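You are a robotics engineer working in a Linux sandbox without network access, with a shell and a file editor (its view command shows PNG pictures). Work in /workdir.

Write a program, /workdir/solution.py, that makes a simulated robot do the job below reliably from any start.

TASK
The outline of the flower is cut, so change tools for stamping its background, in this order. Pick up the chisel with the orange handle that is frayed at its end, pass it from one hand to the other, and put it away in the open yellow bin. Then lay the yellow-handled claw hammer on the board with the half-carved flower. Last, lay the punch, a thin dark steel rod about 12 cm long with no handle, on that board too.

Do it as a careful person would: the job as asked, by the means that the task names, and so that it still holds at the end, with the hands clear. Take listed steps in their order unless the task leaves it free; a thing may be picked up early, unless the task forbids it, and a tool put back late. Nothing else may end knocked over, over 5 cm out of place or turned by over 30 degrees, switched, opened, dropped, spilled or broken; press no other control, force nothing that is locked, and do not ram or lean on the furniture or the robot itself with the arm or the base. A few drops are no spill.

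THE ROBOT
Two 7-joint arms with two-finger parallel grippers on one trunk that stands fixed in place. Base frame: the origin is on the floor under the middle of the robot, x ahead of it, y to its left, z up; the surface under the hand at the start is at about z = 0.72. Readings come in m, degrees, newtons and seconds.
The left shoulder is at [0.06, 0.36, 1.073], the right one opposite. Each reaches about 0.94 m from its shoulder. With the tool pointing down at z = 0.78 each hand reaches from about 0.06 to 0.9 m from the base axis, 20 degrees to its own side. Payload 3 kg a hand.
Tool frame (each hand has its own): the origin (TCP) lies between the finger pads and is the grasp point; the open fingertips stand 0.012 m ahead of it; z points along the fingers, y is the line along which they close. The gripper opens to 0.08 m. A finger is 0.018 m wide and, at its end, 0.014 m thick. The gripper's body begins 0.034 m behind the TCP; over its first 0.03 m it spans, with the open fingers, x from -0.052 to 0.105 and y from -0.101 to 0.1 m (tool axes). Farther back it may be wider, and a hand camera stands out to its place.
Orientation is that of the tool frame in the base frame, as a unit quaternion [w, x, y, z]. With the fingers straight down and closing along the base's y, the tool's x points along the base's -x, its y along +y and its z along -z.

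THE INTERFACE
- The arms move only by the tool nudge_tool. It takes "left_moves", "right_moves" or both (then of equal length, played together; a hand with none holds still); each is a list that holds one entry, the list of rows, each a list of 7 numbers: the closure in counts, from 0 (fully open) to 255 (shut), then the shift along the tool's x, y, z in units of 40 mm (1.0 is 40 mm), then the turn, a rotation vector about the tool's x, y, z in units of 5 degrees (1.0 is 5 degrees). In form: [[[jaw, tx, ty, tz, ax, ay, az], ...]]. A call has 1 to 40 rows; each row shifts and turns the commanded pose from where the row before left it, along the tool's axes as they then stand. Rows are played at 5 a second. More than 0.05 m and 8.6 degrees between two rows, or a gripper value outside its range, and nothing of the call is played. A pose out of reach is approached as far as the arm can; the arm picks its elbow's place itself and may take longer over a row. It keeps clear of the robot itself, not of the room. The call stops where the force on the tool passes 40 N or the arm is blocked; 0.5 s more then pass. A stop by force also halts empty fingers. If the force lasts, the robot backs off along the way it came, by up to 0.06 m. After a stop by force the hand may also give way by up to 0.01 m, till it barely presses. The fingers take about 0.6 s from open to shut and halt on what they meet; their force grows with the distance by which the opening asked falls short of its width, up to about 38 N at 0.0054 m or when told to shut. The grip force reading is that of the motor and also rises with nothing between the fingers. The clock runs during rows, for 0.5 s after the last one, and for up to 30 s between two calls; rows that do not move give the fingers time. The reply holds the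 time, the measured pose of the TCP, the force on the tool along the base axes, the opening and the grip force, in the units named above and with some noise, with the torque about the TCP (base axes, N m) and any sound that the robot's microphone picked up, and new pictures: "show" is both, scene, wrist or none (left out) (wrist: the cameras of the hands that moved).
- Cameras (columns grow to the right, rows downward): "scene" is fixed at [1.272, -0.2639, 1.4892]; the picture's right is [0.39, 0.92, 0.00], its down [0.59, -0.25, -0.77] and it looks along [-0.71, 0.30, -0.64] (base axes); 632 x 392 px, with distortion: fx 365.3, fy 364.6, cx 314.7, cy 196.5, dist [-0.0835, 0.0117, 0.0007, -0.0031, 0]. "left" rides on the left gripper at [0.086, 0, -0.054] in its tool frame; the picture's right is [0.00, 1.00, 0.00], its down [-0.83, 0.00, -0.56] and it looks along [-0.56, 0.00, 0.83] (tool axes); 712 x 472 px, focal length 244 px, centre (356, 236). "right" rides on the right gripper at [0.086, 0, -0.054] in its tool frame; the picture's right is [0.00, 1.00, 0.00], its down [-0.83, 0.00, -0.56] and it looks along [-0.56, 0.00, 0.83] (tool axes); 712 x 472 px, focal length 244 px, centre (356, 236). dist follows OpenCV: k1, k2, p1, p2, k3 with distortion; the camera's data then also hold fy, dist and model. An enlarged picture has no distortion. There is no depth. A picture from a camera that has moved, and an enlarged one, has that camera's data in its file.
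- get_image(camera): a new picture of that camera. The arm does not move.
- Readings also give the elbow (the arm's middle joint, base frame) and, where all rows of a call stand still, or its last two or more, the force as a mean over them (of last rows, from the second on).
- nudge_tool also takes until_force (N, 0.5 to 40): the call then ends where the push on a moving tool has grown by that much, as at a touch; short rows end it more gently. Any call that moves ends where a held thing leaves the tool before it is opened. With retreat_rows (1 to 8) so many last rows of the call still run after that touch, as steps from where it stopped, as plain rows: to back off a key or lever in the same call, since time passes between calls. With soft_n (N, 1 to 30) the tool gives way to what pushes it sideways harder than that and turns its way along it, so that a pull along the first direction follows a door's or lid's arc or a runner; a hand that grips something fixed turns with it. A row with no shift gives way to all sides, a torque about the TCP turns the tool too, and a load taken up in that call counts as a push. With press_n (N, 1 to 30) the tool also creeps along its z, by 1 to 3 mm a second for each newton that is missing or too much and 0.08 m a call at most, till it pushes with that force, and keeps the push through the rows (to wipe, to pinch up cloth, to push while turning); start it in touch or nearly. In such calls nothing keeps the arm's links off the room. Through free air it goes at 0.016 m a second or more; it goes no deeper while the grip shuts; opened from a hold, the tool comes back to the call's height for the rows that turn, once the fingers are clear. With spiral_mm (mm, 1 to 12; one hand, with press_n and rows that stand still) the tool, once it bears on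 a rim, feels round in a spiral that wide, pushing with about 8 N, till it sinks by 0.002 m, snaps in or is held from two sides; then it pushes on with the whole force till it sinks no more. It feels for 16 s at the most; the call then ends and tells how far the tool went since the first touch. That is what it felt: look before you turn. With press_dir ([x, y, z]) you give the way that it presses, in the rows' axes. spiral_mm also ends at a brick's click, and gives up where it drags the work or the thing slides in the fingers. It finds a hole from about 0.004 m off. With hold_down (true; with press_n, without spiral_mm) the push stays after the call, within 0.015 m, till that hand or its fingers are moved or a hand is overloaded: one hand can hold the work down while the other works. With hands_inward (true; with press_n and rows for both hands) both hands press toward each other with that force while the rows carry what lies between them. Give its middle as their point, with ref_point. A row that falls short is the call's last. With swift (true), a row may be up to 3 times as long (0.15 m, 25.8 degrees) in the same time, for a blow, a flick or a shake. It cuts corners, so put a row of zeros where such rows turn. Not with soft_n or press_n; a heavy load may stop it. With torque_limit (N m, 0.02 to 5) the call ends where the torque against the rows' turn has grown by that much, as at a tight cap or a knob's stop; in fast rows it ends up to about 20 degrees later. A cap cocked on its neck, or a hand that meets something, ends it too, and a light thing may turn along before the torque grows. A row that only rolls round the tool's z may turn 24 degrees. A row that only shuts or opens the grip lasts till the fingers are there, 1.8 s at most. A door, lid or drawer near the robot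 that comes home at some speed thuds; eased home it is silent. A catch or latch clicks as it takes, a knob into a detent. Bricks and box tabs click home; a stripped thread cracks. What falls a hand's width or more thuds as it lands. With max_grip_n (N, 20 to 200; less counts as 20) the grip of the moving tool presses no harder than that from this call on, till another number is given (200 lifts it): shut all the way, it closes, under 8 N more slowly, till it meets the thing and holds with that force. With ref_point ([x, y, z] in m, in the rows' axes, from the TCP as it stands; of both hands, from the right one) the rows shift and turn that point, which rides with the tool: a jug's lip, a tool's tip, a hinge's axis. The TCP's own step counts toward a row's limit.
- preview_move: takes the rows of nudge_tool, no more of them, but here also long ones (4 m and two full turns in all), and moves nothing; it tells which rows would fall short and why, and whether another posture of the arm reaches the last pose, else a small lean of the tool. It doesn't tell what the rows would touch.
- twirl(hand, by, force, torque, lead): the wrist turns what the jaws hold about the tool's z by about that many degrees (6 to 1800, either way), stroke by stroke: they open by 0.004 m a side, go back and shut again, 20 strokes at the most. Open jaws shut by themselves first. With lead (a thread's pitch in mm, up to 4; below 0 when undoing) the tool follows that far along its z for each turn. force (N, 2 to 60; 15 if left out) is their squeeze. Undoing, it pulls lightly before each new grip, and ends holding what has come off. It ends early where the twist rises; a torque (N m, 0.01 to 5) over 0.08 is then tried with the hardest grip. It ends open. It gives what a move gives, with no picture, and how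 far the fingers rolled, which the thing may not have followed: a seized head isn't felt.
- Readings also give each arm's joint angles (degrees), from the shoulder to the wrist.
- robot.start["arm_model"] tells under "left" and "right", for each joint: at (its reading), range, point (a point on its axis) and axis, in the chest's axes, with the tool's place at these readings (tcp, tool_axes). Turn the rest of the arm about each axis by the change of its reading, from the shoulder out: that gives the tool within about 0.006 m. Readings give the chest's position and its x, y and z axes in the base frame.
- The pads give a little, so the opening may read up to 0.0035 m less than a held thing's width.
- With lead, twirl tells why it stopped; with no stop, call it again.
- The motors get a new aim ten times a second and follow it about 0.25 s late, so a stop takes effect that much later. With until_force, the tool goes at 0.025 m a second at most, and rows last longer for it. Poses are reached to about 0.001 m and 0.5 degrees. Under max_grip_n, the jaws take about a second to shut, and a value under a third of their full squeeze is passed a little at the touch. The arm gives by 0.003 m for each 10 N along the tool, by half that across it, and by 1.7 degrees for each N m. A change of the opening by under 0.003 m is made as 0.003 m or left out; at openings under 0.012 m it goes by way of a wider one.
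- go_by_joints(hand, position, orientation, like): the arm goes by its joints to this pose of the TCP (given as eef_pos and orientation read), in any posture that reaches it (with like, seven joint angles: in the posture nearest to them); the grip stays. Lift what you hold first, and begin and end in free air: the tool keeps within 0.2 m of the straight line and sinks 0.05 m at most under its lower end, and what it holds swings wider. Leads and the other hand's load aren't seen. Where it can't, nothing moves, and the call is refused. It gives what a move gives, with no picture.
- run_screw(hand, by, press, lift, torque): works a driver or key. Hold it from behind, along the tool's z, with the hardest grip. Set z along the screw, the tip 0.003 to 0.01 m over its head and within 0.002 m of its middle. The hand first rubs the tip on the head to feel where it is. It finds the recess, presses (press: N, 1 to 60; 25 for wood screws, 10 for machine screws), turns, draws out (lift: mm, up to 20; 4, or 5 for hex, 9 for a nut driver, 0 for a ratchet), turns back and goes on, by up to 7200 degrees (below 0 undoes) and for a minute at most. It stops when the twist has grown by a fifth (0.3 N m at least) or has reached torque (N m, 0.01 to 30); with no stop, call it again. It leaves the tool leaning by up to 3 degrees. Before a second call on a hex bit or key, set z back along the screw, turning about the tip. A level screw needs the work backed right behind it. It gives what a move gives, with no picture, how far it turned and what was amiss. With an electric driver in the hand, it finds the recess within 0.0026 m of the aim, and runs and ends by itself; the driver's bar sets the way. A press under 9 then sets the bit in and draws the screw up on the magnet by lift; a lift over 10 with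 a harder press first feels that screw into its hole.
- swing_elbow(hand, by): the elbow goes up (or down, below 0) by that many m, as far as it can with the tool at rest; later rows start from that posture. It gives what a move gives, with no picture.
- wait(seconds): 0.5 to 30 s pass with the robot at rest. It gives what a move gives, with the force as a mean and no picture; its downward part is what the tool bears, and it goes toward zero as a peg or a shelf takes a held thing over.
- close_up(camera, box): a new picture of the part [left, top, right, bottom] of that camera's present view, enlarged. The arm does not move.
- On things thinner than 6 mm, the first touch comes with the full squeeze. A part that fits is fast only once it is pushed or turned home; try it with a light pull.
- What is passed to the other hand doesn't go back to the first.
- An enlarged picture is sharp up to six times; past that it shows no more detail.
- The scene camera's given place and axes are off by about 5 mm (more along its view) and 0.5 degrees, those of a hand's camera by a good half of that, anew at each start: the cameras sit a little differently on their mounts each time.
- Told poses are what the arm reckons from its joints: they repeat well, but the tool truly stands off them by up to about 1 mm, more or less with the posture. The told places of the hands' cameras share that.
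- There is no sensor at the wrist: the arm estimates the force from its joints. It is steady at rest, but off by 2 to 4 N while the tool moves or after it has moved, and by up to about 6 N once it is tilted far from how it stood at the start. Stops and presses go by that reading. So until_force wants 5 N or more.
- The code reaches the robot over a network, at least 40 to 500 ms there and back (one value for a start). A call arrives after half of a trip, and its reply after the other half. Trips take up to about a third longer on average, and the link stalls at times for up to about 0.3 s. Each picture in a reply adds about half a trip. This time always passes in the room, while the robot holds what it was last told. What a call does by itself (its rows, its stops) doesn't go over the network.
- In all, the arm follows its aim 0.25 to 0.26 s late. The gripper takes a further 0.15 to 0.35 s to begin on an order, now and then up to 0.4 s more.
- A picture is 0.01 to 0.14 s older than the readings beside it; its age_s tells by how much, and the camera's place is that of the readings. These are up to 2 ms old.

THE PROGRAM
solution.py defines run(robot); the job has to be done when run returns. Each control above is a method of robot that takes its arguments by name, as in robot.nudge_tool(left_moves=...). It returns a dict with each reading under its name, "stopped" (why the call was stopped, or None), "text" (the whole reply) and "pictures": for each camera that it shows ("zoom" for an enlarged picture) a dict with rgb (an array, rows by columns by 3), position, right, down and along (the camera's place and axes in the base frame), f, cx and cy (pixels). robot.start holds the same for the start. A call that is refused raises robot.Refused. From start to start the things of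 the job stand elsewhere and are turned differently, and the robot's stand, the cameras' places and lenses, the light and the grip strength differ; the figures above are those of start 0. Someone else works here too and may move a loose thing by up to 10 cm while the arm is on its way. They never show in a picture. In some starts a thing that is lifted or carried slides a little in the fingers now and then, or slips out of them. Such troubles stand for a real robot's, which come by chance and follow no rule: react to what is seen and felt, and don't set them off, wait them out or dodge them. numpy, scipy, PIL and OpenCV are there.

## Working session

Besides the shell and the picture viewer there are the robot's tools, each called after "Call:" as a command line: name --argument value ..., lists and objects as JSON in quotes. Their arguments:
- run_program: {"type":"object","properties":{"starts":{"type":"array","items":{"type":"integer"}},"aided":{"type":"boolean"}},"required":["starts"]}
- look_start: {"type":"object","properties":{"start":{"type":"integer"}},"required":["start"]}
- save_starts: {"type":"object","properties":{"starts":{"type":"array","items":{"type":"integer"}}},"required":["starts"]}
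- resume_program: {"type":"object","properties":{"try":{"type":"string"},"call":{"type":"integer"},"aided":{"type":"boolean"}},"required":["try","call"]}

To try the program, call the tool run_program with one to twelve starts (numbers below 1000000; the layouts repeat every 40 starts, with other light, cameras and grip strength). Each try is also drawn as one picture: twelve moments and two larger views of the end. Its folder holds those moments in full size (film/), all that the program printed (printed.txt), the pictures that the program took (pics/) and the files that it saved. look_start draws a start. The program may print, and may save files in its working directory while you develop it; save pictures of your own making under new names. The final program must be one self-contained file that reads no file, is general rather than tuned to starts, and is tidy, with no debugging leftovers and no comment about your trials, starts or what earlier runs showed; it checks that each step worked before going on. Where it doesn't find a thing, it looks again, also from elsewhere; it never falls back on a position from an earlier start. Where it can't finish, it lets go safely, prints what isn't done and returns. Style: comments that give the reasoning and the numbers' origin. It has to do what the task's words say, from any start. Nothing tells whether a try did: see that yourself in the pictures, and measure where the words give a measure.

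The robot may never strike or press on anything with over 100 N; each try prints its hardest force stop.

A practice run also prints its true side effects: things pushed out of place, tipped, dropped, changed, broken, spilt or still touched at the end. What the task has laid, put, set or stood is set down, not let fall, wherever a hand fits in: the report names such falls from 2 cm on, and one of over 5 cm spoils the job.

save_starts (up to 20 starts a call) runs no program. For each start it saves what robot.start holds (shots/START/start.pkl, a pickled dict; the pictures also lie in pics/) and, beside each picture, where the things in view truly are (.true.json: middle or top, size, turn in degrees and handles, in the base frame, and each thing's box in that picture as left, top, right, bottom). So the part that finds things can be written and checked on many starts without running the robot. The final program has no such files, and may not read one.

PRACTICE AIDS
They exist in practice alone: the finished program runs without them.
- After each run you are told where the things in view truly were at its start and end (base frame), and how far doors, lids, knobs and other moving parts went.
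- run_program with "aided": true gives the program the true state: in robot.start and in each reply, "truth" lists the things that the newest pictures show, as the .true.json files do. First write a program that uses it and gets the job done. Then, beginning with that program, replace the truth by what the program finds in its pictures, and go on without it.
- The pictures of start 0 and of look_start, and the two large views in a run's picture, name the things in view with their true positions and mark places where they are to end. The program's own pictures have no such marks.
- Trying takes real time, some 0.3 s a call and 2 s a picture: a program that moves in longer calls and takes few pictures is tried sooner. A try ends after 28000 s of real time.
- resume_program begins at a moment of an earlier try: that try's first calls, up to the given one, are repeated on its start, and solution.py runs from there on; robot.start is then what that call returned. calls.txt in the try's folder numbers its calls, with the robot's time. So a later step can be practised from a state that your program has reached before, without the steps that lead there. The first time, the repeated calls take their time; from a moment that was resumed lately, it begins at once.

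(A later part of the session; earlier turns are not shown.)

Call:
run_program --starts '[414,424,425,426,427,428,429,430,431,432,433,434]' --aided false

```text
start 414: the program ran to its end; ended at 241 s after 96 calls; force stops 0; side effects: none; picture: runs/038_start414/film.png
truly, at the start (base frame, m): flat chisel with the frayed handle middle [0.676, -0.325, 0.734], turned 100.0 degrees; offcut bin middle [0.475, 0.202, 0.783], turned -160.0 degrees; claw hammer middle [0.797, 0.041, 0.734], turned 102.0 degrees; half-carved flower board middle [0.504, -0.173, 0.729], turned -91.0 degrees; matting punch middle [0.826, 0.286, 0.725], turned -98.0 degrees; folded sanding pad middle [0.688, -0.219, 0.724]
truly, at the end (base frame, m): offcut bin middle [0.476, 0.203, 0.783], turned -159.0 degrees; claw hammer middle [0.509, -0.154, 0.752], turned -2.0 degrees; half-carved flower board middle [0.504, -0.173, 0.729], turned -91.0 degrees; matting punch middle [0.56, -0.203, 0.743], turned -93.0 degrees; practice blank middle [0.445, 0.6, 0.729], turned 92.0 degrees; wooden mallet middle [0.75, 0.705, 0.75], turned -178.0 degrees
The job is done.

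start 424: the program ran to its end; ended at 255 s after 96 calls; force stops 0; side effects: none; picture: runs/038_start424/film.png
truly, at the start (base frame, m): flat chisel with the frayed handle middle [0.777, -0.275, 0.734], turned 100.0 degrees; offcut bin middle [0.565, 0.316, 0.783], turned -98.0 degrees; claw hammer middle [0.897, 0.091, 0.734], turned 102.0 degrees; half-carved flower board middle [0.591, -0.193, 0.729], turned -91.0 degrees; matting punch middle [0.788, 0.28, 0.725], turned 47.0 degrees; pink table cover middle [0.692, -0.175, 0.699], its own corners [[1.068, -0.453, 0.595], [1.068, 0.22, 0.72], [0.451, 0.208, 0.595], [0.412, -0.482, 0.56]], 76% lying open; folded sanding pad middle [0.788, -0.169, 0.724]
truly, at the end (base frame, m): flat chisel with the frayed handle middle [0.577, 0.325, 0.736], turned -29.0 degrees; offcut bin middle [0.565, 0.315, 0.783], turned -98.0 degrees; claw hammer middle [0.595, -0.172, 0.752], turned -2.0 degrees; half-carved flower board middle [0.591, -0.193, 0.729], turned -91.0 degrees; matting punch middle [0.644, -0.188, 0.743], turned 89.0 degrees; practice blank middle [0.545, 0.65, 0.729], turned 92.0 degrees; wood chip middle [0.51, 0.455, 0.721], turned -105.0 degrees; pencil middle [0.655, 0.56, 0.724], turned 93.0 degrees; wood chip middle [0.62, 0.445, 0.721], turned -161.0 degrees
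The job is done.

start 425: the program ran to its end; ended at 273 s after 100 calls; force stops 0; side effects: none; picture: runs/038_start425/film.png
truly, at the start (base frame, m): flat chisel with the frayed handle middle [0.676, -0.275, 0.734], turned 100.0 degrees; offcut bin middle [0.478, 0.318, 0.783], turned -67.0 degrees; claw hammer middle [0.797, 0.091, 0.734], turned 102.0 degrees; half-carved flower board middle [0.422, -0.162, 0.729], turned 90.0 degrees; matting punch middle [0.758, 0.326, 0.725], turned -66.0 degrees; folded sanding pad middle [0.688, -0.169, 0.724]; pink table cover middle [0.591, -0.175, 0.699], its own corners [[0.968, -0.453, 0.595], [0.968, 0.22, 0.72], [0.347, 0.208, 0.595], [0.313, -0.486, 0.561]], 76% lying open; wrapped sweet middle [0.721, 0.002, 0.726], turned 140.0 degrees
truly, at the end (base frame, m): flat chisel with the frayed handle middle [0.482, 0.305, 0.736], turned -145.0 degrees; offcut bin middle [0.478, 0.319, 0.783], turned -67.0 degrees; claw hammer middle [0.414, -0.167, 0.752], turned 178.0 degrees; half-carved flower board middle [0.421, -0.163, 0.729], turned 90.0 degrees; matting punch middle [0.486, -0.138, 0.743], turned -91.0 degrees; practice blank middle [0.445, 0.65, 0.729], turned 92.0 degrees; pencil middle [0.555, 0.56, 0.724], turned 93.0 degrees; wood chip middle [0.595, 0.69, 0.721], turned 95.0 degrees; wooden mallet middle [0.75, 0.755, 0.75], turned -178.0 degrees
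The job is done.

start 426: the program ran to its end; ended at 296 s after 120 calls; force stops 0; side effects: none; picture: runs/038_start426/film.png
truly, at the start (base frame, m): flat chisel with the frayed handle middle [0.678, -0.375, 0.734], turned 101.0 degrees; offcut bin middle [0.481, 0.177, 0.783], turned -151.0 degrees; claw hammer middle [0.797, -0.009, 0.734], turned 102.0 degrees; half-carved flower board middle [0.452, -0.383, 0.729], turned -104.0 degrees; matting punch middle [0.83, 0.272, 0.725], turned 163.0 degrees; pink table cover middle [0.591, -0.275, 0.699], its own corners [[0.968, -0.553, 0.595], [0.968, 0.12, 0.72], [0.347, 0.108, 0.595], [0.313, -0.586, 0.561]], 76% lying open; folded sanding pad middle [0.688, -0.269, 0.724]
truly, at the end (base frame, m): flat chisel with the frayed handle middle [0.498, 0.172, 0.736], turned -84.0 degrees; offcut bin middle [0.481, 0.177, 0.783], turned -151.0 degrees; claw hammer middle [0.464, -0.37, 0.752], turned -14.0 degrees; half-carved flower board middle [0.453, -0.384, 0.729], turned -104.0 degrees; matting punch middle [0.39, -0.392, 0.743], turned 75.0 degrees; practice blank middle [0.445, 0.55, 0.729], turned 92.0 degrees; pencil middle [0.555, 0.46, 0.724], turned 93.0 degrees; wooden mallet middle [0.75, 0.655, 0.75], turned -178.0 degrees
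Once more: the chisel slipped out of the fingers.
Once more: the punch is no longer where it was.
The job is done.

start 427: the program ran to its end; ended at 363 s after 121 calls; force stops 0; side effects: none; picture: runs/038_start427/film.png
truly, at the start (base frame, m): flat chisel with the frayed handle middle [0.777, -0.325, 0.734], turned 100.0 degrees; offcut bin middle [0.657, 0.243, 0.783], turned -97.0 degrees; claw hammer middle [0.897, 0.041, 0.734], turned 102.0 degrees; half-carved flower board middle [0.596, -0.256, 0.729], turned -91.0 degrees; matting punch middle [0.931, 0.272, 0.725], turned -101.0 degrees; wood chip middle [0.62, 0.395, 0.721], turned -161.0 degrees; wood chip middle [0.51, 0.405, 0.721], turned -105.0 degrees; pink table cover middle [0.692, -0.225, 0.699], its own corners [[1.068, -0.503, 0.595], [1.068, 0.17, 0.72], [0.447, 0.158, 0.595], [0.412, -0.533, 0.56]], 76% lying open; folded sanding pad middle [0.788, -0.219, 0.724]
truly, at the end (base frame, m): flat chisel with the frayed handle middle [0.654, 0.228, 0.736], turned -177.0 degrees; offcut bin middle [0.657, 0.244, 0.783], turned -97.0 degrees; claw hammer middle [0.604, -0.24, 0.752], turned -1.0 degrees; half-carved flower board middle [0.597, -0.256, 0.729], turned -91.0 degrees; matting punch middle [0.542, -0.223, 0.743], turned -101.0 degrees; practice blank middle [0.545, 0.6, 0.729], turned 92.0 degrees; pencil middle [0.655, 0.51, 0.724], turned 93.0 degrees
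Once more: the punch lay where no hand could take it.
Once more: the punch lay where no hand could take it.
The job is done.

start 428: the program ran to its end; ended at 245 s after 95 calls; force stops 0; side effects: none; picture: runs/038_start428/film.png
truly, at the start (base frame, m): flat chisel with the frayed handle middle [0.726, -0.325, 0.734], turned 100.0 degrees; offcut bin middle [0.572, 0.253, 0.783], turned 176.0 degrees; claw hammer middle [0.847, 0.041, 0.734], turned 102.0 degrees; half-carved flower board middle [0.519, -0.18, 0.729], turned 106.0 degrees; matting punch middle [0.726, 0.256, 0.725], turned 102.0 degrees; wood chip middle [0.46, 0.405, 0.721], turned -105.0 degrees; folded sanding pad middle [0.738, -0.219, 0.724]; pink table cover middle [0.642, -0.225, 0.699], its own corners [[1.018, -0.503, 0.595], [1.018, 0.17, 0.72], [0.397, 0.158, 0.595], [0.363, -0.536, 0.561]], 76% lying open
truly, at the end (base frame, m): flat chisel with the frayed handle middle [0.559, 0.243, 0.736], turned -70.0 degrees; offcut bin middle [0.572, 0.254, 0.783], turned 177.0 degrees; claw hammer middle [0.513, -0.184, 0.752], turned -165.0 degrees; half-carved flower board middle [0.519, -0.181, 0.729], turned 105.0 degrees; matting punch middle [0.578, -0.157, 0.743], turned -75.0 degrees; practice blank middle [0.495, 0.6, 0.729], turned 92.0 degrees; pencil middle [0.605, 0.51, 0.724], turned 93.0 degrees
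truly, parts that move: right bench drawer slides from 0 (shut) to 300 (open) mm: 0 at the start, 0 to 0 on the way, 0 at the end
The job is done.

start 429: the program ran to its end; ended at 360 s after 139 calls; force stops 0; side effects: none; picture: runs/038_start429/film.png
truly, at the start (base frame, m): flat chisel with the frayed handle middle [0.577, -0.375, 0.734], turned 100.0 degrees; offcut bin middle [0.394, 0.22, 0.783], turned -1.0 degrees; claw hammer middle [0.697, -0.009, 0.734], turned 102.0 degrees; half-carved flower board middle [0.369, -0.206, 0.729], turned 95.0 degrees; matting punch middle [0.82, 0.224, 0.725], turned 76.0 degrees; gouge middle [0.646, 0.353, 0.732], turned -179.0 degrees; narrow chisel middle [0.681, 0.401, 0.732], turned -174.0 degrees; folded sanding pad middle [0.588, -0.269, 0.724]; pencil middle [0.455, 0.46, 0.724], turned 93.0 degrees; pink table cover middle [0.492, -0.275, 0.699], its own corners [[0.868, -0.553, 0.595], [0.868, 0.12, 0.72], [0.247, 0.108, 0.595], [0.212, -0.585, 0.561]], 76% lying open; wrapped sweet middle [0.621, -0.098, 0.726], turned 140.0 degrees
truly, at the end (base frame, m): flat chisel with the frayed handle middle [0.354, 0.203, 0.768], turned -96.0 degrees; offcut bin middle [0.394, 0.218, 0.783], turned 0.0 degrees; claw hammer middle [0.376, -0.208, 0.752], turned 4.0 degrees; half-carved flower board middle [0.37, -0.207, 0.729], turned 96.0 degrees; matting punch middle [0.432, -0.243, 0.743], turned 95.0 degrees; practice blank middle [0.345, 0.55, 0.729], turned 92.0 degrees; wooden mallet middle [0.65, 0.655, 0.75], turned -178.0 degrees; pencil middle [0.455, 0.46, 0.724], turned 93.0 degrees; diamond honing plate middle [0.67, 0.525, 0.728], turned -180.0 degrees
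truly, parts that move: left bench drawer slides from 0 (shut) to 300 (open) mm: 0 at the start, 0 to 0 on the way, 0 at the end; right bench drawer slides from 0 (shut) to 300 (open) mm: 0 at the start, 0 to 0 on the way, 0 at the end
Once more: the chisel slipped out of the fingers.
Once more: the punch slipped out of the fingers.
Once more: the punch slipped out of the fingers.
Once more: the punch lay where no hand could take it.
The job is done.

start 430: the program ran to its end; ended at 286 s after 96 calls; force stops 0; side effects: none; picture: runs/038_start430/film.png
truly, at the start (base frame, m): flat chisel with the frayed handle middle [0.576, -0.375, 0.734], turned 100.0 degrees; offcut bin middle [0.393, 0.219, 0.783], turned -79.0 degrees; claw hammer middle [0.697, -0.009, 0.734], turned 102.0 degrees; half-carved flower board middle [0.377, -0.152, 0.729], turned -103.0 degrees; matting punch middle [0.838, 0.334, 0.725], turned 6.0 degrees; folded sanding pad middle [0.588, -0.269, 0.724]; pink table cover middle [0.492, -0.275, 0.699], its own corners [[0.868, -0.553, 0.595], [0.868, 0.12, 0.72], [0.247, 0.108, 0.595], [0.212, -0.586, 0.561]], 76% lying open; wrapped sweet middle [0.621, -0.098, 0.726], turned 140.0 degrees; gouge middle [0.646, 0.353, 0.732], turned -179.0 degrees; wood chip middle [0.42, 0.345, 0.721], turned -161.0 degrees; narrow chisel middle [0.681, 0.401, 0.732], turned -174.0 degrees; pencil middle [0.455, 0.46, 0.724], turned 93.0 degrees
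truly, at the end (base frame, m): flat chisel with the frayed handle middle [0.403, 0.232, 0.736], turned -12.0 degrees; offcut bin middle [0.393, 0.218, 0.783], turned -79.0 degrees; claw hammer middle [0.387, -0.132, 0.752], turned -14.0 degrees; half-carved flower board middle [0.377, -0.152, 0.729], turned -103.0 degrees; matting punch middle [0.426, -0.191, 0.743], turned 76.0 degrees; practice blank middle [0.345, 0.55, 0.729], turned 92.0 degrees; wooden mallet middle [0.65, 0.655, 0.75], turned -178.0 degrees; pencil middle [0.455, 0.46, 0.724], turned 93.0 degrees; diamond honing plate middle [0.67, 0.525, 0.728], turned -180.0 degrees
truly, parts that move: left bench drawer slides from 0 (shut) to 300 (open) mm: 0 at the start, 0 to 0 on the way, 0 at the end
The job is done.

start 431: the program ran to its end; ended at 299 s after 127 calls; force stops 0; side effects: flat chisel with the frayed handle was let fall 4 cm into its place; picture: runs/038_start431/film.png
truly, at the start (base frame, m): flat chisel with the frayed handle middle [0.676, -0.325, 0.734], turned 100.0 degrees; offcut bin middle [0.569, 0.269, 0.783], turned 87.0 degrees; claw hammer middle [0.797, 0.041, 0.734], turned 102.0 degrees; half-carved flower board middle [0.478, -0.194, 0.729], turned -93.0 degrees; matting punch middle [0.877, 0.322, 0.725], turned 48.0 degrees
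truly, at the end (base frame, m): flat chisel with the frayed handle middle [0.566, 0.254, 0.736], turned -169.0 degrees; offcut bin middle [0.568, 0.27, 0.783], turned 86.0 degrees; claw hammer middle [0.472, -0.195, 0.752], turned 176.0 degrees; half-carved flower board middle [0.477, -0.195, 0.729], turned -93.0 degrees; matting punch middle [0.543, -0.198, 0.744], turned 86.0 degrees; practice blank middle [0.445, 0.6, 0.729], turned 92.0 degrees; pencil middle [0.555, 0.51, 0.724], turned 93.0 degrees; wooden mallet middle [0.75, 0.705, 0.75], turned -178.0 degrees
truly, parts that move: right bench drawer slides from 0 (shut) to 300 (open) mm: 0 at the start, 0 to 0 on the way, 0 at the end
Once more: the punch slipped out of the fingers.
Once more: the punch slipped out of the fingers.
The job is done.

start 432: the program ran to its end; ended at 452 s after 196 calls; force stops 0; side effects: none; picture: runs/038_start432/film.png
truly, at the start (base frame, m): flat chisel with the frayed handle middle [0.728, -0.325, 0.734], turned 101.0 degrees; offcut bin middle [0.517, 0.24, 0.783], turned 42.0 degrees; claw hammer middle [0.847, 0.041, 0.734], turned 102.0 degrees; half-carved flower board middle [0.526, -0.165, 0.729], turned -91.0 degrees; matting punch middle [0.761, 0.326, 0.725], turned 25.0 degrees; pink table cover middle [0.642, -0.225, 0.699], its own corners [[1.018, -0.503, 0.595], [1.018, 0.17, 0.72], [0.396, 0.158, 0.595], [0.364, -0.536, 0.56]], 76% lying open; folded sanding pad middle [0.738, -0.219, 0.724]; wood chip middle [0.57, 0.395, 0.721], turned -161.0 degrees; wood chip middle [0.46, 0.405, 0.721], turned -105.0 degrees; wrapped sweet middle [0.771, -0.048, 0.726], turned 140.0 degrees; pencil middle [0.605, 0.51,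 0.724], turned 93.0 degrees
truly, at the end (base frame, m): flat chisel with the frayed handle middle [0.537, 0.243, 0.736], turned -68.0 degrees; offcut bin middle [0.517, 0.24, 0.783], turned 41.0 degrees; claw hammer middle [0.519, -0.161, 0.752], turned 178.0 degrees; half-carved flower board middle [0.526, -0.165, 0.729], turned -92.0 degrees; matting punch middle [0.583, -0.143, 0.743], turned 88.0 degrees; practice blank middle [0.495, 0.6, 0.729], turned 92.0 degrees; pencil middle [0.605, 0.51, 0.724], turned 93.0 degrees
Once more: the chisel slipped out of the fingers.
Once more: the punch is no longer where it was.
Once more: the punch slipped out of the fingers.
The job is done.

start 433: the program ran to its end; ended at 238 s after 97 calls; force stops 0; side effects: none; picture: runs/038_start433/film.png
truly, at the start (base frame, m): flat chisel with the frayed handle middle [0.677, -0.275, 0.734], turned 100.0 degrees; offcut bin middle [0.489, 0.34, 0.783], turned 98.0 degrees; claw hammer middle [0.797, 0.091, 0.734], turned 102.0 degrees; half-carved flower board middle [0.543, -0.111, 0.729], turned 90.0 degrees; matting punch middle [0.861, 0.306, 0.725], turned 50.0 degrees; folded sanding pad middle [0.688, -0.169, 0.724]; pink table cover middle [0.591, -0.175, 0.699], its own corners [[0.968, -0.453, 0.595], [0.968, 0.22, 0.72], [0.341, 0.208, 0.595], [0.312, -0.482, 0.56]], 76% lying open; wrapped sweet middle [0.721, 0.002, 0.726], turned 140.0 degrees
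truly, at the end (base frame, m): offcut bin middle [0.488, 0.341, 0.783], turned 98.0 degrees; claw hammer middle [0.538, -0.117, 0.752], turned 179.0 degrees; half-carved flower board middle [0.543, -0.111, 0.729], turned 90.0 degrees; matting punch middle [0.6, -0.117, 0.743], turned 88.0 degrees; practice blank middle [0.445, 0.65, 0.729], turned 92.0 degrees; pencil middle [0.555, 0.56, 0.724], turned 93.0 degrees; wooden mallet middle [0.75, 0.755, 0.75], turned -178.0 degrees
The job is done.

start 434: the program ran to its end; ended at 313 s after 113 calls; force stops 0; side effects: none; picture: runs/038_start434/film.png
truly, at the start (base frame, m): flat chisel with the frayed handle middle [0.778, -0.275, 0.734], turned 101.0 degrees; offcut bin middle [0.559, 0.3, 0.783], turned -96.0 degrees; claw hammer middle [0.897, 0.091, 0.734], turned 102.0 degrees; half-carved flower board middle [0.643, -0.111, 0.729], turned 90.0 degrees; matting punch middle [0.866, 0.359, 0.725], turned -88.0 degrees; pink table cover middle [0.691, -0.175, 0.699], its own corners [[1.068, -0.453, 0.595], [1.068, 0.22, 0.72], [0.442, 0.208, 0.595], [0.412, -0.486, 0.561]], 76% lying open
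truly, at the end (base frame, m): flat chisel with the frayed handle middle [0.557, 0.289, 0.736], turned -173.0 degrees; offcut bin middle [0.558, 0.301, 0.783], turned -96.0 degrees; claw hammer middle [0.628, -0.096, 0.752], turned -9.0 degrees; half-carved flower board middle [0.643, -0.111, 0.729], turned 90.0 degrees; matting punch middle [0.685, -0.117, 0.744], turned 99.0 degrees; practice blank middle [0.545, 0.65, 0.729], turned 92.0 degrees; wood chip middle [0.51, 0.455, 0.721], turned -105.0 degrees; pencil middle [0.655, 0.56, 0.724], turned 93.0 degrees; wood chip middle [0.62, 0.445, 0.721], turned -161.0 degrees
Once more: the chisel slipped out of the fingers.
The job is done.
```

```bash
cd /workdir; cmp solution.py tmp/solution_v9.py && echo same; wc -l solution.py; ls runs | tail -14; cat dev/mp.py; ls runs/038_start433; ls runs/038_start433/pics | grep png | tr '\n' ' '
```

```text
same
1931 solution.py
037_start422
037_start423
038_start414
038_start424
038_start425
038_start426
038_start427
038_start428
038_start429
038_start430
038_start431
038_start432
038_start433
038_start434
import sys,cv2,numpy as np,glob
ims=[]
for a in sys.argv[1:]:
    run,k=a.split(':'); f=glob.glob(f"/workdir/runs/{run.replace('_','_start')}/pics/{k}_*.png")[0]
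    im=cv2.resize(cv2.imread(f),(712,472)); cv2.putText(im,a,(5,18),0,0.55,(255,255,255),2); ims.append(im)
n=2 if len(ims)<=4 else 3
while len(ims)%n: ims.append(0*ims[0])
m=np.vstack([np.hstack(ims[i:i+n]) for i in range(0,len(ims),n)])
cv2.imwrite('/workdir/tmp/m.png',m if n==2 else cv2.resize(m,None,fx=0.8,fy=0.8,interpolation=cv2.INTER_AREA))
calls.txt
film
film.png
pics
printed.txt
solution.py
000_left.png 000_right.png 000_scene.png 002_left.png 004_left.png 007_right.png 009_right.png 012_right.png 014_right.png 018_right.png 020_right.png 026_right.png 034_right.png 042_left.png 056_left.png 059_left.png 063_left.png 065_left.png 069_left.png 071_left.png 078_left.png 089_right.png 094_left.png 096_left.png 100_left.png 102_left.png 109_left.png 118_right.png 
```

```bash
cd /workdir; for s in 414 433 429; do echo "== $s"; cat runs/038_start$s/printed.txt; done
```

```text
== 414
The job is done.
== 433
The job is done.
== 429
Once more: the chisel slipped out of the fingers.
Once more: the punch slipped out of the fingers.
Once more: the punch slipped out of the fingers.
Once more: the punch lay where no hand could take it.
The job is done.
```

```bash
cd /workdir; ls runs/038_start414/pics | grep png | tr '\n' ' '; echo; ls runs/038_start429/pics | grep png | tr '\n' ' '; echo; ls runs/038_start433/film runs/038_start414/film; python3 dev/mp.py 038_433:042 038_433:056 038_433:059 038_433:063
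```

```text
000_left.png 000_right.png 000_scene.png 002_left.png 004_left.png 007_right.png 009_right.png 012_right.png 014_right.png 018_right.png 020_right.png 026_right.png 034_right.png 042_left.png 056_left.png 059_left.png 063_left.png 065_left.png 069_left.png 071_left.png 079_left.png 089_right.png 094_left.png 096_left.png 100_left.png 102_left.png 109_left.png 118_right.png 
000_left.png 000_right.png 000_scene.png 002_left.png 006_left.png 008_right.png 011_right.png 014_right.png 016_right.png 020_right.png 022_right.png 028_right.png 037_right.png 049_left.png 051_left.png 056_right.png 059_right.png 064_left.png 067_left.png 074_left.png 083_right.png 088_left.png 090_left.png 094_left.png 096_left.png 106_left.png 108_left.png 112_left.png 114_left.png 124_right.png 127_right.png 141_right.png 143_right.png 148_left.png 150_left.png 157_left.png 159_left.png 167_right.png 
runs/038_start414/film:
00_0s.png
01_35s.png
02_54s.png
03_73s.png
04_87s.png
05_105s.png
06_118s.png
07_142s.png
08_159s.png
09_188s.png
10_216s.png
11_241s.png

runs/038_start433/film:
00_0s.png
01_35s.png
02_53s.png
03_67s.png
04_78s.png
05_94s.png
06_118s.png
07_142s.png
08_162s.png
09_183s.png
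10_214s.png
11_238s.png
```

View /workdir/tmp/m.png

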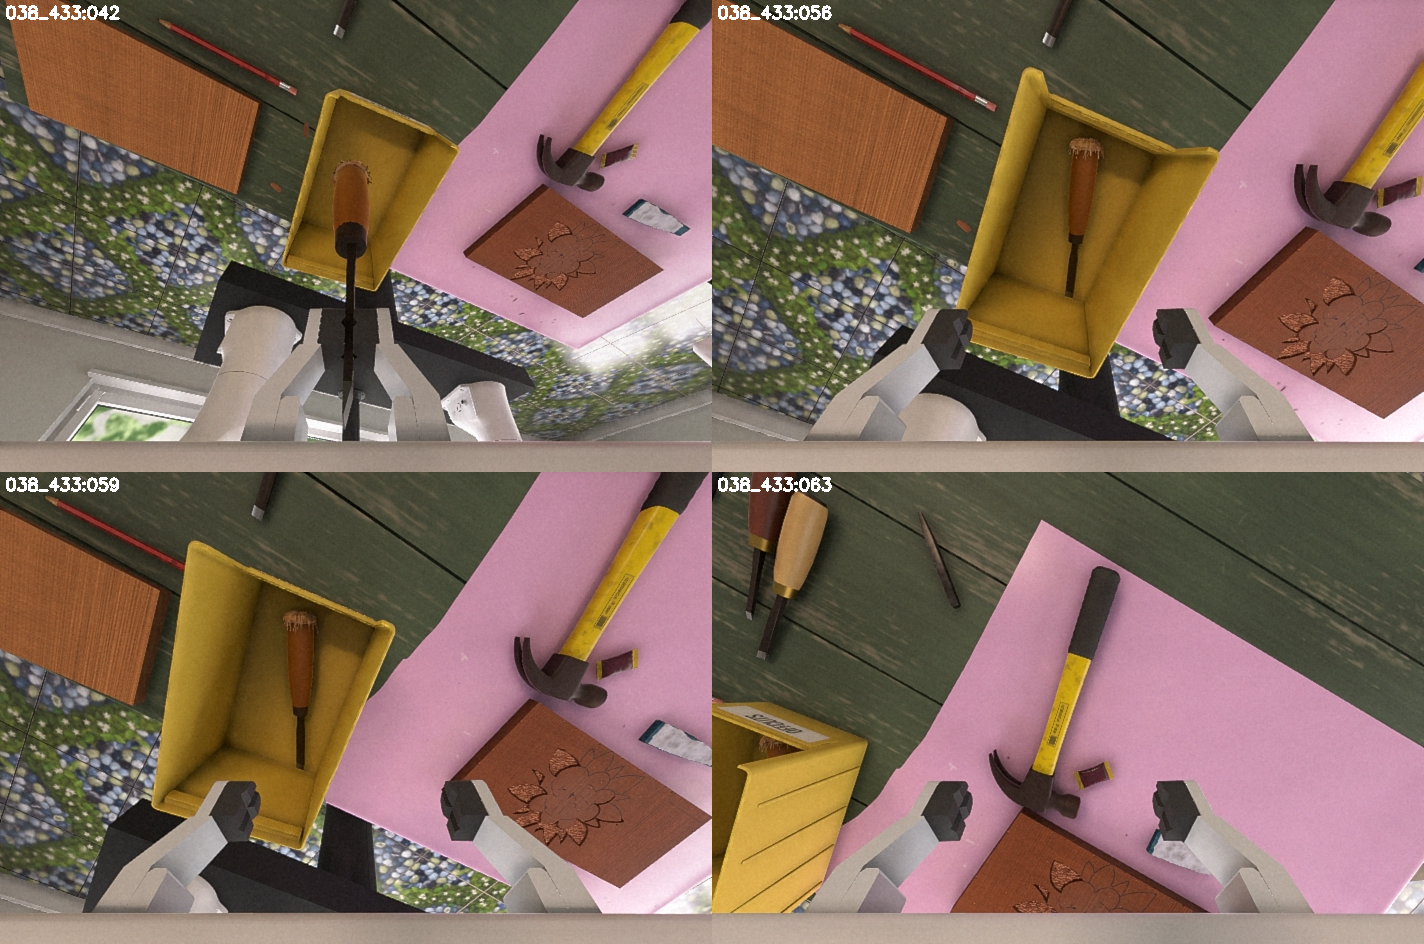

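```bash
cd /workdir; python3 dev/mp.py 038_414:056 038_414:059 038_429:049 038_429:051
```

```text
(no output)
```

View /workdir/tmp/m.png

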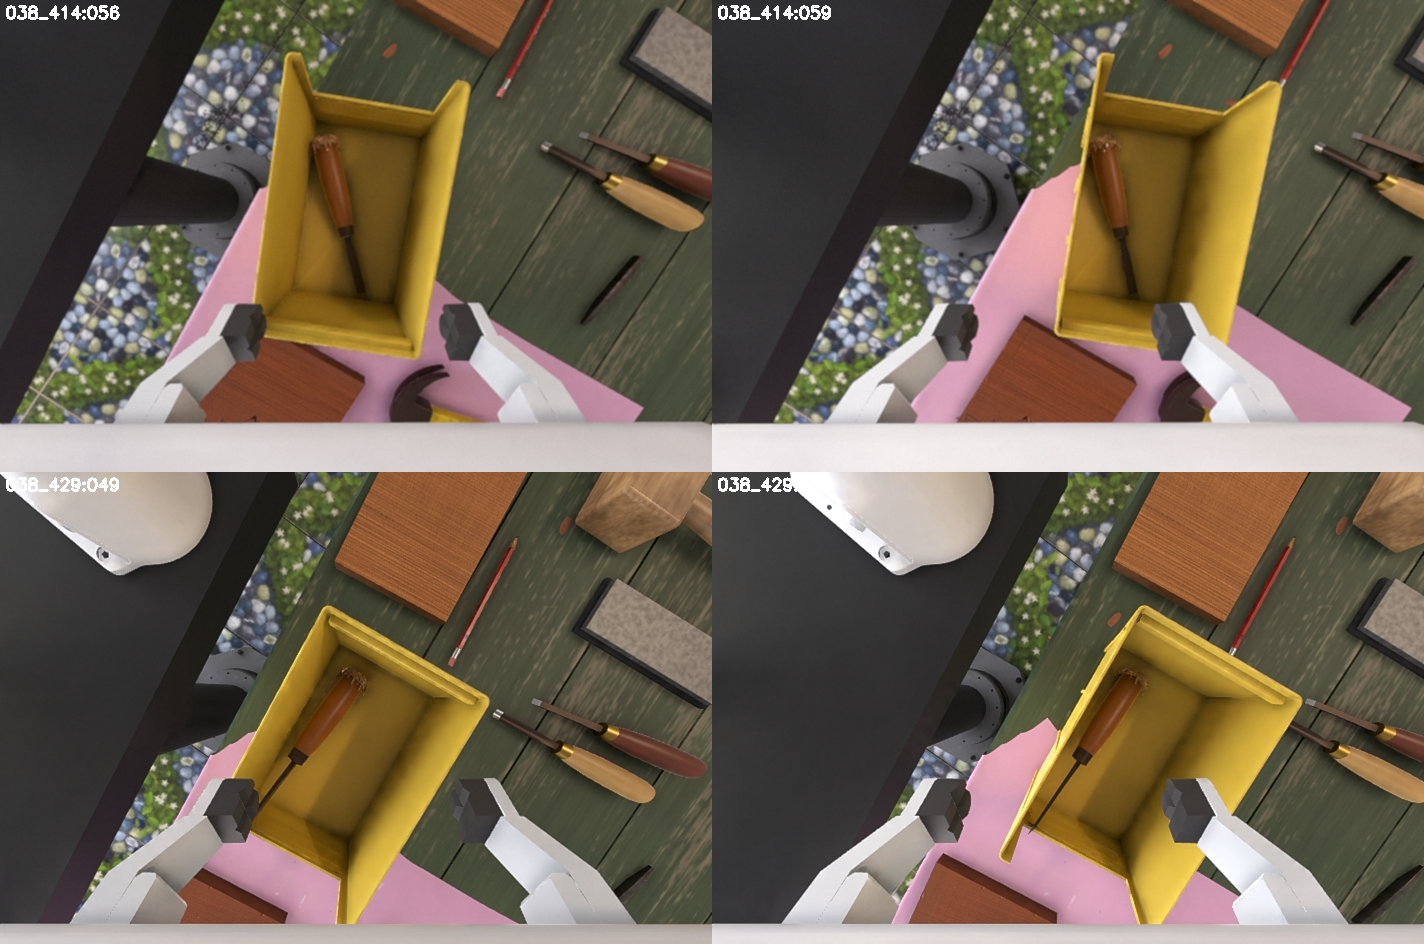

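Call:
run_program --starts '[435,436,437,438,439,440,441,442,443,444,445,446]'

```text
start 435: the program ran to its end; ended at 337 s after 141 calls; force stops 0; side effects: sweet was pushed out of place; picture: runs/039_start435/film.png
truly, at the start (base frame, m): flat chisel with the frayed handle middle [0.727, -0.275, 0.734], turned 100.0 degrees; offcut bin middle [0.517, 0.32, 0.783], turned 85.0 degrees; claw hammer middle [0.847, 0.091, 0.734], turned 102.0 degrees; half-carved flower board middle [0.593, -0.111, 0.729], turned 90.0 degrees; matting punch middle [0.815, 0.28, 0.725], turned 119.0 degrees; pink table cover middle [0.642, -0.175, 0.699], its own corners [[1.018, -0.453, 0.595], [1.018, 0.22, 0.72], [0.403, 0.208, 0.595], [0.362, -0.483, 0.56]], 76% lying open; folded sanding pad middle [0.738, -0.169, 0.724]
truly, at the end (base frame, m): flat chisel with the frayed handle middle [0.528, 0.332, 0.736], turned -24.0 degrees; offcut bin middle [0.517, 0.32, 0.783], turned 85.0 degrees; claw hammer middle [0.598, -0.099, 0.752], turned -1.0 degrees; half-carved flower board middle [0.593, -0.111, 0.729], turned 90.0 degrees; matting punch middle [0.659, -0.115, 0.743], turned 89.0 degrees; practice blank middle [0.495, 0.65, 0.729], turned 92.0 degrees; wood chip middle [0.46, 0.455, 0.721], turned -105.0 degrees; pencil middle [0.605, 0.56, 0.724], turned 93.0 degrees; wood chip middle [0.57, 0.445, 0.721], turned -161.0 degrees; wood chip middle [0.645, 0.69, 0.721], turned 95.0 degrees
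Once more: the chisel slipped out of the fingers.
Once more: the chisel slipped out of the fingers.
Once more: the hammer slipped out of the fingers.
The job is done.

start 436: the program ran to its end; ended at 274 s after 98 calls; force stops 0; side effects: none; picture: runs/039_start436/film.png
truly, at the start (base frame, m): flat chisel with the frayed handle middle [0.778, -0.325, 0.734], turned 101.0 degrees; offcut bin middle [0.63, 0.266, 0.783], turned 100.0 degrees; claw hammer middle [0.897, 0.041, 0.734], turned 102.0 degrees; half-carved flower board middle [0.643, -0.161, 0.729], turned 90.0 degrees; matting punch middle [0.889, 0.229, 0.725], turned -41.0 degrees; pink table cover middle [0.692, -0.225, 0.699], its own corners [[1.068, -0.503, 0.595], [1.068, 0.17, 0.72], [0.446, 0.158, 0.595], [0.413, -0.535, 0.56]], 76% lying open; folded sanding pad middle [0.788, -0.219, 0.724]; wood chip middle [0.51, 0.405, 0.721], turned -105.0 degrees
truly, at the end (base frame, m): flat chisel with the frayed handle middle [0.619, 0.254, 0.736], turned 167.0 degrees; offcut bin middle [0.629, 0.267, 0.783], turned 100.0 degrees; claw hammer middle [0.624, -0.169, 0.752], turned -8.0 degrees; half-carved flower board middle [0.643, -0.161, 0.729], turned 90.0 degrees; matting punch middle [0.668, -0.166, 0.743], turned -111.0 degrees; practice blank middle [0.545, 0.6, 0.729], turned 92.0 degrees; pencil middle [0.655, 0.51, 0.724], turned 93.0 degrees
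The job is done.

start 437: the program ran to its end; ended at 306 s after 124 calls; force stops 0; side effects: offcut bin was pushed out of place; picture: runs/039_start437/film.png
truly, at the start (base frame, m): flat chisel with the frayed handle middle [0.726, -0.325, 0.734], turned 100.0 degrees; offcut bin middle [0.512, 0.252, 0.783], turned 13.0 degrees; claw hammer middle [0.847, 0.041, 0.734], turned 102.0 degrees; half-carved flower board middle [0.593, -0.161, 0.729], turned 90.0 degrees; matting punch middle [0.757, 0.324, 0.725], turned 164.0 degrees; pink table cover middle [0.642, -0.225, 0.699], its own corners [[1.018, -0.503, 0.595], [1.018, 0.17, 0.72], [0.397, 0.158, 0.595], [0.363, -0.535, 0.56]], 76% lying open
truly, at the end (base frame, m): flat chisel with the frayed handle middle [0.498, 0.326, 0.736], turned -74.0 degrees; offcut bin middle [0.479, 0.325, 0.783], turned 35.0 degrees; claw hammer middle [0.59, -0.168, 0.752], turned 180.0 degrees; half-carved flower board middle [0.593, -0.161, 0.729], turned 90.0 degrees; matting punch middle [0.658, -0.134, 0.743], turned -90.0 degrees; practice blank middle [0.495, 0.6, 0.729], turned 92.0 degrees; pencil middle [0.605, 0.51, 0.724], turned 93.0 degrees; wood chip middle [0.645, 0.64, 0.721], turned 95.0 degrees
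truly, parts that move: right bench drawer slides from 0 (shut) to 300 (open) mm: 0 at the start, 0 to 0 on the way, 0 at the end
Once more: the chisel slipped out of the fingers.
Once more: the punch is no longer where it was.
The job is done.

start 438: the program ran to its end; ended at 291 s after 113 calls; force stops 0; side effects: none; picture: runs/039_start438/film.png
truly, at the start (base frame, m): flat chisel with the frayed handle middle [0.778, -0.325, 0.734], turned 101.0 degrees; offcut bin middle [0.611, 0.258, 0.783], turned -84.0 degrees; claw hammer middle [0.897, 0.041, 0.734], turned 102.0 degrees; half-carved flower board middle [0.553, -0.117, 0.729], turned -80.0 degrees; matting punch middle [0.832, 0.292, 0.725], turned 38.0 degrees; wood chip middle [0.62, 0.395, 0.721], turned -161.0 degrees; wood chip middle [0.51, 0.405, 0.721], turned -105.0 degrees; pencil middle [0.655, 0.51, 0.724], turned 93.0 degrees; gouge middle [0.846, 0.403, 0.732], turned -179.0 degrees
truly, at the end (base frame, m): offcut bin middle [0.611, 0.258, 0.783], turned -84.0 degrees; claw hammer middle [0.548, -0.116, 0.752], turned 2.0 degrees; half-carved flower board middle [0.552, -0.118, 0.729], turned -80.0 degrees; matting punch middle [0.614, -0.141, 0.743], turned 100.0 degrees; practice blank middle [0.545, 0.6, 0.729], turned 92.0 degrees
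Once more: the chisel slipped out of the fingers.
The job is done.

start 439: the program ran to its end; ended at 331 s after 131 calls; force stops 0; side effects: none; picture: runs/039_start439/film.png
truly, at the start (base frame, m): flat chisel with the frayed handle middle [0.726, -0.325, 0.734], turned 100.0 degrees; offcut bin middle [0.533, 0.243, 0.783], turned 178.0 degrees; claw hammer middle [0.847, 0.041, 0.734], turned 102.0 degrees; half-carved flower board middle [0.557, -0.155, 0.729], turned -93.0 degrees; matting punch middle [0.909, 0.325, 0.725], turned 25.0 degrees; folded sanding pad middle [0.738, -0.219, 0.724]; pink table cover middle [0.641, -0.225, 0.699], its own corners [[1.018, -0.503, 0.595], [1.018, 0.17, 0.72], [0.397, 0.158, 0.595], [0.362, -0.535, 0.561]], 76% lying open; wood chip middle [0.46, 0.405, 0.721], turned -105.0 degrees; wood chip middle [0.57, 0.395, 0.721], turned -161.0 degrees
truly, at the end (base frame, m): flat chisel with the frayed handle middle [0.521, 0.232, 0.736], turned -69.0 degrees; offcut bin middle [0.534, 0.243, 0.783], turned 178.0 degrees; claw hammer middle [0.561, -0.133, 0.752], turned -4.0 degrees; half-carved flower board middle [0.557, -0.155, 0.729], turned -93.0 degrees; matting punch middle [0.615, -0.122, 0.743], turned 86.0 degrees; practice blank middle [0.495, 0.6, 0.729], turned 92.0 degrees; pencil middle [0.605, 0.51, 0.724], turned 93.0 degrees; wood chip middle [0.645, 0.64, 0.721], turned 95.0 degrees
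truly, parts that move: right bench drawer slides from 0 (shut) to 300 (open) mm: 0 at the start, 0 to 0 on the way, 0 at the end
Once more: the board cannot be made out.
Once more: the punch slipped out of the fingers.
The job is done.

start 440: the program ran to its end; ended at 301 s after 99 calls; force stops 0; side effects: none; picture: runs/039_start440/film.png
truly, at the start (base frame, m): flat chisel with the frayed handle middle [0.676, -0.275, 0.734], turned 100.0 degrees; offcut bin middle [0.51, 0.32, 0.783], turned 90.0 degrees; claw hammer middle [0.797, 0.091, 0.734], turned 102.0 degrees; half-carved flower board middle [0.449, -0.184, 0.729], turned -88.0 degrees; matting punch middle [0.84, 0.27, 0.725], turned 54.0 degrees; folded sanding pad middle [0.688, -0.169, 0.724]; pink table cover middle [0.591, -0.175, 0.699], its own corners [[0.968, -0.453, 0.595], [0.968, 0.22, 0.72], [0.347, 0.208, 0.595], [0.311, -0.483, 0.56]], 76% lying open; wrapped sweet middle [0.721, 0.002, 0.726], turned 140.0 degrees
truly, at the end (base frame, m): flat chisel with the frayed handle middle [0.502, 0.305, 0.736], turned -163.0 degrees; offcut bin middle [0.509, 0.321, 0.783], turned 89.0 degrees; claw hammer middle [0.444, -0.196, 0.752], turned -179.0 degrees; half-carved flower board middle [0.449, -0.184, 0.729], turned -88.0 degrees; matting punch middle [0.511, -0.147, 0.743], turned 91.0 degrees; practice blank middle [0.445, 0.65, 0.729], turned 92.0 degrees; pencil middle [0.555, 0.56, 0.724], turned 93.0 degrees; wooden mallet middle [0.75, 0.755, 0.75], turned -178.0 degrees
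truly, parts that move: right bench drawer slides from 0 (shut) to 300 (open) mm: 0 at the start, 0 to 0 on the way, 0 at the end
The job is done.

start 441: the program ran to its end; ended at 260 s after 95 calls; force stops 0; side effects: none; picture: runs/039_start441/film.png
truly, at the start (base frame, m): flat chisel with the frayed handle middle [0.727, -0.375, 0.734], turned 100.0 degrees; offcut bin middle [0.522, 0.202, 0.783], turned -16.0 degrees; claw hammer middle [0.847, -0.009, 0.734], turned 102.0 degrees; half-carved flower board middle [0.524, -0.264, 0.729], turned 84.0 degrees; matting punch middle [0.949, 0.223, 0.725], turned -15.0 degrees; pink table cover middle [0.642, -0.275, 0.699], its own corners [[1.018, -0.553, 0.595], [1.018, 0.12, 0.72], [0.4, 0.108, 0.595], [0.362, -0.583, 0.56]], 76% lying open
truly, at the end (base frame, m): flat chisel with the frayed handle middle [0.539, 0.196, 0.736], turned 60.0 degrees; offcut bin middle [0.521, 0.202, 0.783], turned -17.0 degrees; claw hammer middle [0.529, -0.254, 0.752], turned -7.0 degrees; half-carved flower board middle [0.523, -0.264, 0.729], turned 84.0 degrees; matting punch middle [0.583, -0.244, 0.743], turned -107.0 degrees; practice blank middle [0.495, 0.55, 0.729], turned 92.0 degrees; wood chip middle [0.645, 0.59, 0.721], turned 95.0 degrees; pencil middle [0.605, 0.46, 0.724], turned 93.0 degrees
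truly, parts that move: right bench drawer slides from 0 (shut) to 300 (open) mm: 0 at the start, 0 to 0 on the way, 0 at the end
The job is done.

start 442: the program ran to its end; ended at 273 s after 98 calls; force stops 0; side effects: none; picture: runs/039_start442/film.png
truly, at the start (base frame, m): flat chisel with the frayed handle middle [0.678, -0.325, 0.734], turned 101.0 degrees; offcut bin middle [0.463, 0.267, 0.783], turned -81.0 degrees; claw hammer middle [0.797, 0.041, 0.734], turned 102.0 degrees; half-carved flower board middle [0.458, -0.326, 0.729], turned -96.0 degrees; matting punch middle [0.788, 0.265, 0.725], turned 19.0 degrees; folded sanding pad middle [0.688, -0.219, 0.724]; pink table cover middle [0.592, -0.225, 0.699], its own corners [[0.968, -0.503, 0.595], [0.968, 0.17, 0.72], [0.344, 0.158, 0.595], [0.312, -0.536, 0.561]], 76% lying open; gouge middle [0.746, 0.403, 0.732], turned -179.0 degrees; wood chip middle [0.52, 0.395, 0.721], turned -161.0 degrees
truly, at the end (base frame, m): flat chisel with the frayed handle middle [0.46, 0.25, 0.736], turned -161.0 degrees; offcut bin middle [0.462, 0.267, 0.783], turned -81.0 degrees; claw hammer middle [0.452, -0.326, 0.752], turned 174.0 degrees; half-carved flower board middle [0.458, -0.326, 0.729], turned -96.0 degrees; matting punch middle [0.525, -0.298, 0.743], turned 84.0 degrees; practice blank middle [0.445, 0.6, 0.729], turned 92.0 degrees; pencil middle [0.555, 0.51, 0.724], turned 93.0 degrees; wood chip middle [0.595, 0.64, 0.721], turned 95.0 degrees; wooden mallet middle [0.75, 0.705, 0.75], turned -178.0 degrees
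The job is done.

start 443: the program ran to its end; ended at 270 s after 97 calls; force stops 0; side effects: flat chisel with the frayed handle was let fall 4 cm into its place; picture: runs/039_start443/film.png
truly, at the start (base frame, m): flat chisel with the frayed handle middle [0.728, -0.325, 0.734], turned 101.0 degrees; offcut bin middle [0.516, 0.235, 0.783], turned -34.0 degrees; claw hammer middle [0.847, 0.041, 0.734], turned 102.0 degrees; half-carved flower board middle [0.543, -0.135, 0.729], turned 91.0 degrees; matting punch middle [0.867, 0.311, 0.725], turned 29.0 degrees; wood chip middle [0.57, 0.395, 0.721], turned -161.0 degrees; wood chip middle [0.46, 0.405, 0.721], turned -105.0 degrees; pink table cover middle [0.641, -0.225, 0.699], its own corners [[1.018, -0.503, 0.595], [1.018, 0.17, 0.72], [0.397, 0.158, 0.595], [0.363, -0.537, 0.561]], 76% lying open; pencil middle [0.605, 0.51, 0.724], turned 93.0 degrees; folded sanding pad middle [0.738, -0.219, 0.724]; gouge middle [0.796, 0.403, 0.732], turned -179.0 degrees
truly, at the end (base frame, m): flat chisel with the frayed handle middle [0.533, 0.225, 0.736], turned 41.0 degrees; offcut bin middle [0.517, 0.235, 0.783], turned -34.0 degrees; claw hammer middle [0.55, -0.154, 0.752], turned 0.0 degrees; half-carved flower board middle [0.543, -0.135, 0.729], turned 91.0 degrees; matting punch middle [0.607, -0.168, 0.743], turned 90.0 degrees; practice blank middle [0.495, 0.6, 0.729], turned 92.0 degrees; pencil middle [0.605, 0.51, 0.724], turned 93.0 degrees
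truly, parts that move: right bench drawer slides from 0 (shut) to 300 (open) mm: 0 at the start, 0 to 0 on the way, 0 at the end
The job is done.

start 444: the program ran to its end; ended at 361 s after 145 calls; force stops 0; side effects: none; picture: runs/039_start444/film.png
truly, at the start (base frame, m): flat chisel with the frayed handle middle [0.626, -0.325, 0.734], turned 100.0 degrees; offcut bin middle [0.419, 0.269, 0.783], turned 80.0 degrees; claw hammer middle [0.747, 0.041, 0.734], turned 102.0 degrees; half-carved flower board middle [0.457, -0.122, 0.729], turned -88.0 degrees; matting punch middle [0.897, 0.222, 0.725], turned -129.0 degrees; folded sanding pad middle [0.638, -0.219, 0.724]; pink table cover middle [0.542, -0.225, 0.699], its own corners [[0.918, -0.503, 0.595], [0.918, 0.17, 0.72], [0.298, 0.158, 0.595], [0.263, -0.537, 0.561]], 76% lying open; wrapped sweet middle [0.671, -0.048, 0.726], turned 140.0 degrees
truly, at the end (base frame, m): flat chisel with the frayed handle middle [0.428, 0.277, 0.736], turned 4.0 degrees; offcut bin middle [0.418, 0.267, 0.783], turned 80.0 degrees; claw hammer middle [0.46, -0.116, 0.752], turned 0.0 degrees; half-carved flower board middle [0.457, -0.122, 0.729], turned -88.0 degrees; matting punch middle [0.522, -0.149, 0.743], turned -89.0 degrees; practice blank middle [0.395, 0.6, 0.729], turned 92.0 degrees; pencil middle [0.505, 0.51, 0.724], turned 93.0 degrees; wooden mallet middle [0.7, 0.705, 0.75], turned -178.0 degrees
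truly, parts that move: left bench drawer slides from 0 (shut) to 300 (open) mm: 0 at the start, 0 to 0 on the way, 0 at the end
Once more: the chisel slipped out of the fingers.
Once more: the chisel is no longer where it was.
Once more: the punch slipped out of the fingers.
The job is done.

start 445: the program ran to its end; ended at 308 s after 111 calls; force stops 0; side effects: none; picture: runs/039_start445/film.png
truly, at the start (base frame, m): flat chisel with the frayed handle middle [0.676, -0.325, 0.734], turned 100.0 degrees; offcut bin middle [0.459, 0.217, 0.783], turned -21.0 degrees; claw hammer middle [0.797, 0.041, 0.734], turned 102.0 degrees; half-carved flower board middle [0.488, -0.192, 0.729], turned -100.0 degrees; matting punch middle [0.778, 0.303, 0.725], turned 46.0 degrees; wood chip middle [0.52, 0.395, 0.721], turned -161.0 degrees; folded sanding pad middle [0.688, -0.219, 0.724]; pink table cover middle [0.591, -0.225, 0.699], its own corners [[0.968, -0.503, 0.595], [0.968, 0.17, 0.72], [0.345, 0.158, 0.595], [0.311, -0.529, 0.56]], 76% lying open
truly, at the end (base frame, m): flat chisel with the frayed handle middle [0.467, 0.202, 0.736], turned -131.0 degrees; offcut bin middle [0.459, 0.217, 0.783], turned -21.0 degrees; claw hammer middle [0.484, -0.188, 0.752], turned 170.0 degrees; half-carved flower board middle [0.488, -0.193, 0.729], turned -100.0 degrees; matting punch middle [0.558, -0.17, 0.743], turned 79.0 degrees; practice blank middle [0.445, 0.6, 0.729], turned 92.0 degrees; pencil middle [0.555, 0.51, 0.724], turned 93.0 degrees; wooden mallet middle [0.75, 0.705, 0.75], turned -178.0 degrees
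Once more: the punch slipped out of the fingers.
The job is done.

start 446: the program ran to its end; ended at 255 s after 95 calls; force stops 0; side effects: none; picture: runs/039_start446/film.png
truly, at the start (base frame, m): flat chisel with the frayed handle middle [0.578, -0.275, 0.734], turned 101.0 degrees; offcut bin middle [0.581, 0.329, 0.782], turned 90.0 degrees; claw hammer middle [0.697, 0.091, 0.734], turned 102.0 degrees; half-carved flower board middle [0.357, -0.153, 0.729], turned 71.0 degrees; matting punch middle [0.815, 0.304, 0.725], turned 109.0 degrees; wood chip middle [0.42, 0.445, 0.721], turned -161.0 degrees; gouge middle [0.646, 0.453, 0.732], turned -179.0 degrees; pencil middle [0.455, 0.56, 0.724], turned 93.0 degrees; folded sanding pad middle [0.588, -0.169, 0.724]; narrow chisel middle [0.681, 0.501, 0.732], turned -174.0 degrees
truly, at the end (base frame, m): flat chisel with the frayed handle middle [0.58, 0.305, 0.736], turned -167.0 degrees; offcut bin middle [0.581, 0.329, 0.783], turned 90.0 degrees; claw hammer middle [0.351, -0.154, 0.752], turned 159.0 degrees; half-carved flower board middle [0.357, -0.153, 0.729], turned 71.0 degrees; matting punch middle [0.413, -0.172, 0.743], turned 70.0 degrees; practice blank middle [0.345, 0.65, 0.729], turned 92.0 degrees; pencil middle [0.455, 0.56, 0.724], turned 93.0 degrees; wooden mallet middle [0.65, 0.755, 0.75], turned -178.0 degrees; diamond honing plate middle [0.67, 0.625, 0.728], turned -180.0 degrees
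truly, parts that move: right bench drawer slides from 0 (shut) to 300 (open) mm: 0 at the start, 0 to 0 on the way, 0 at the end
The job is done.
```

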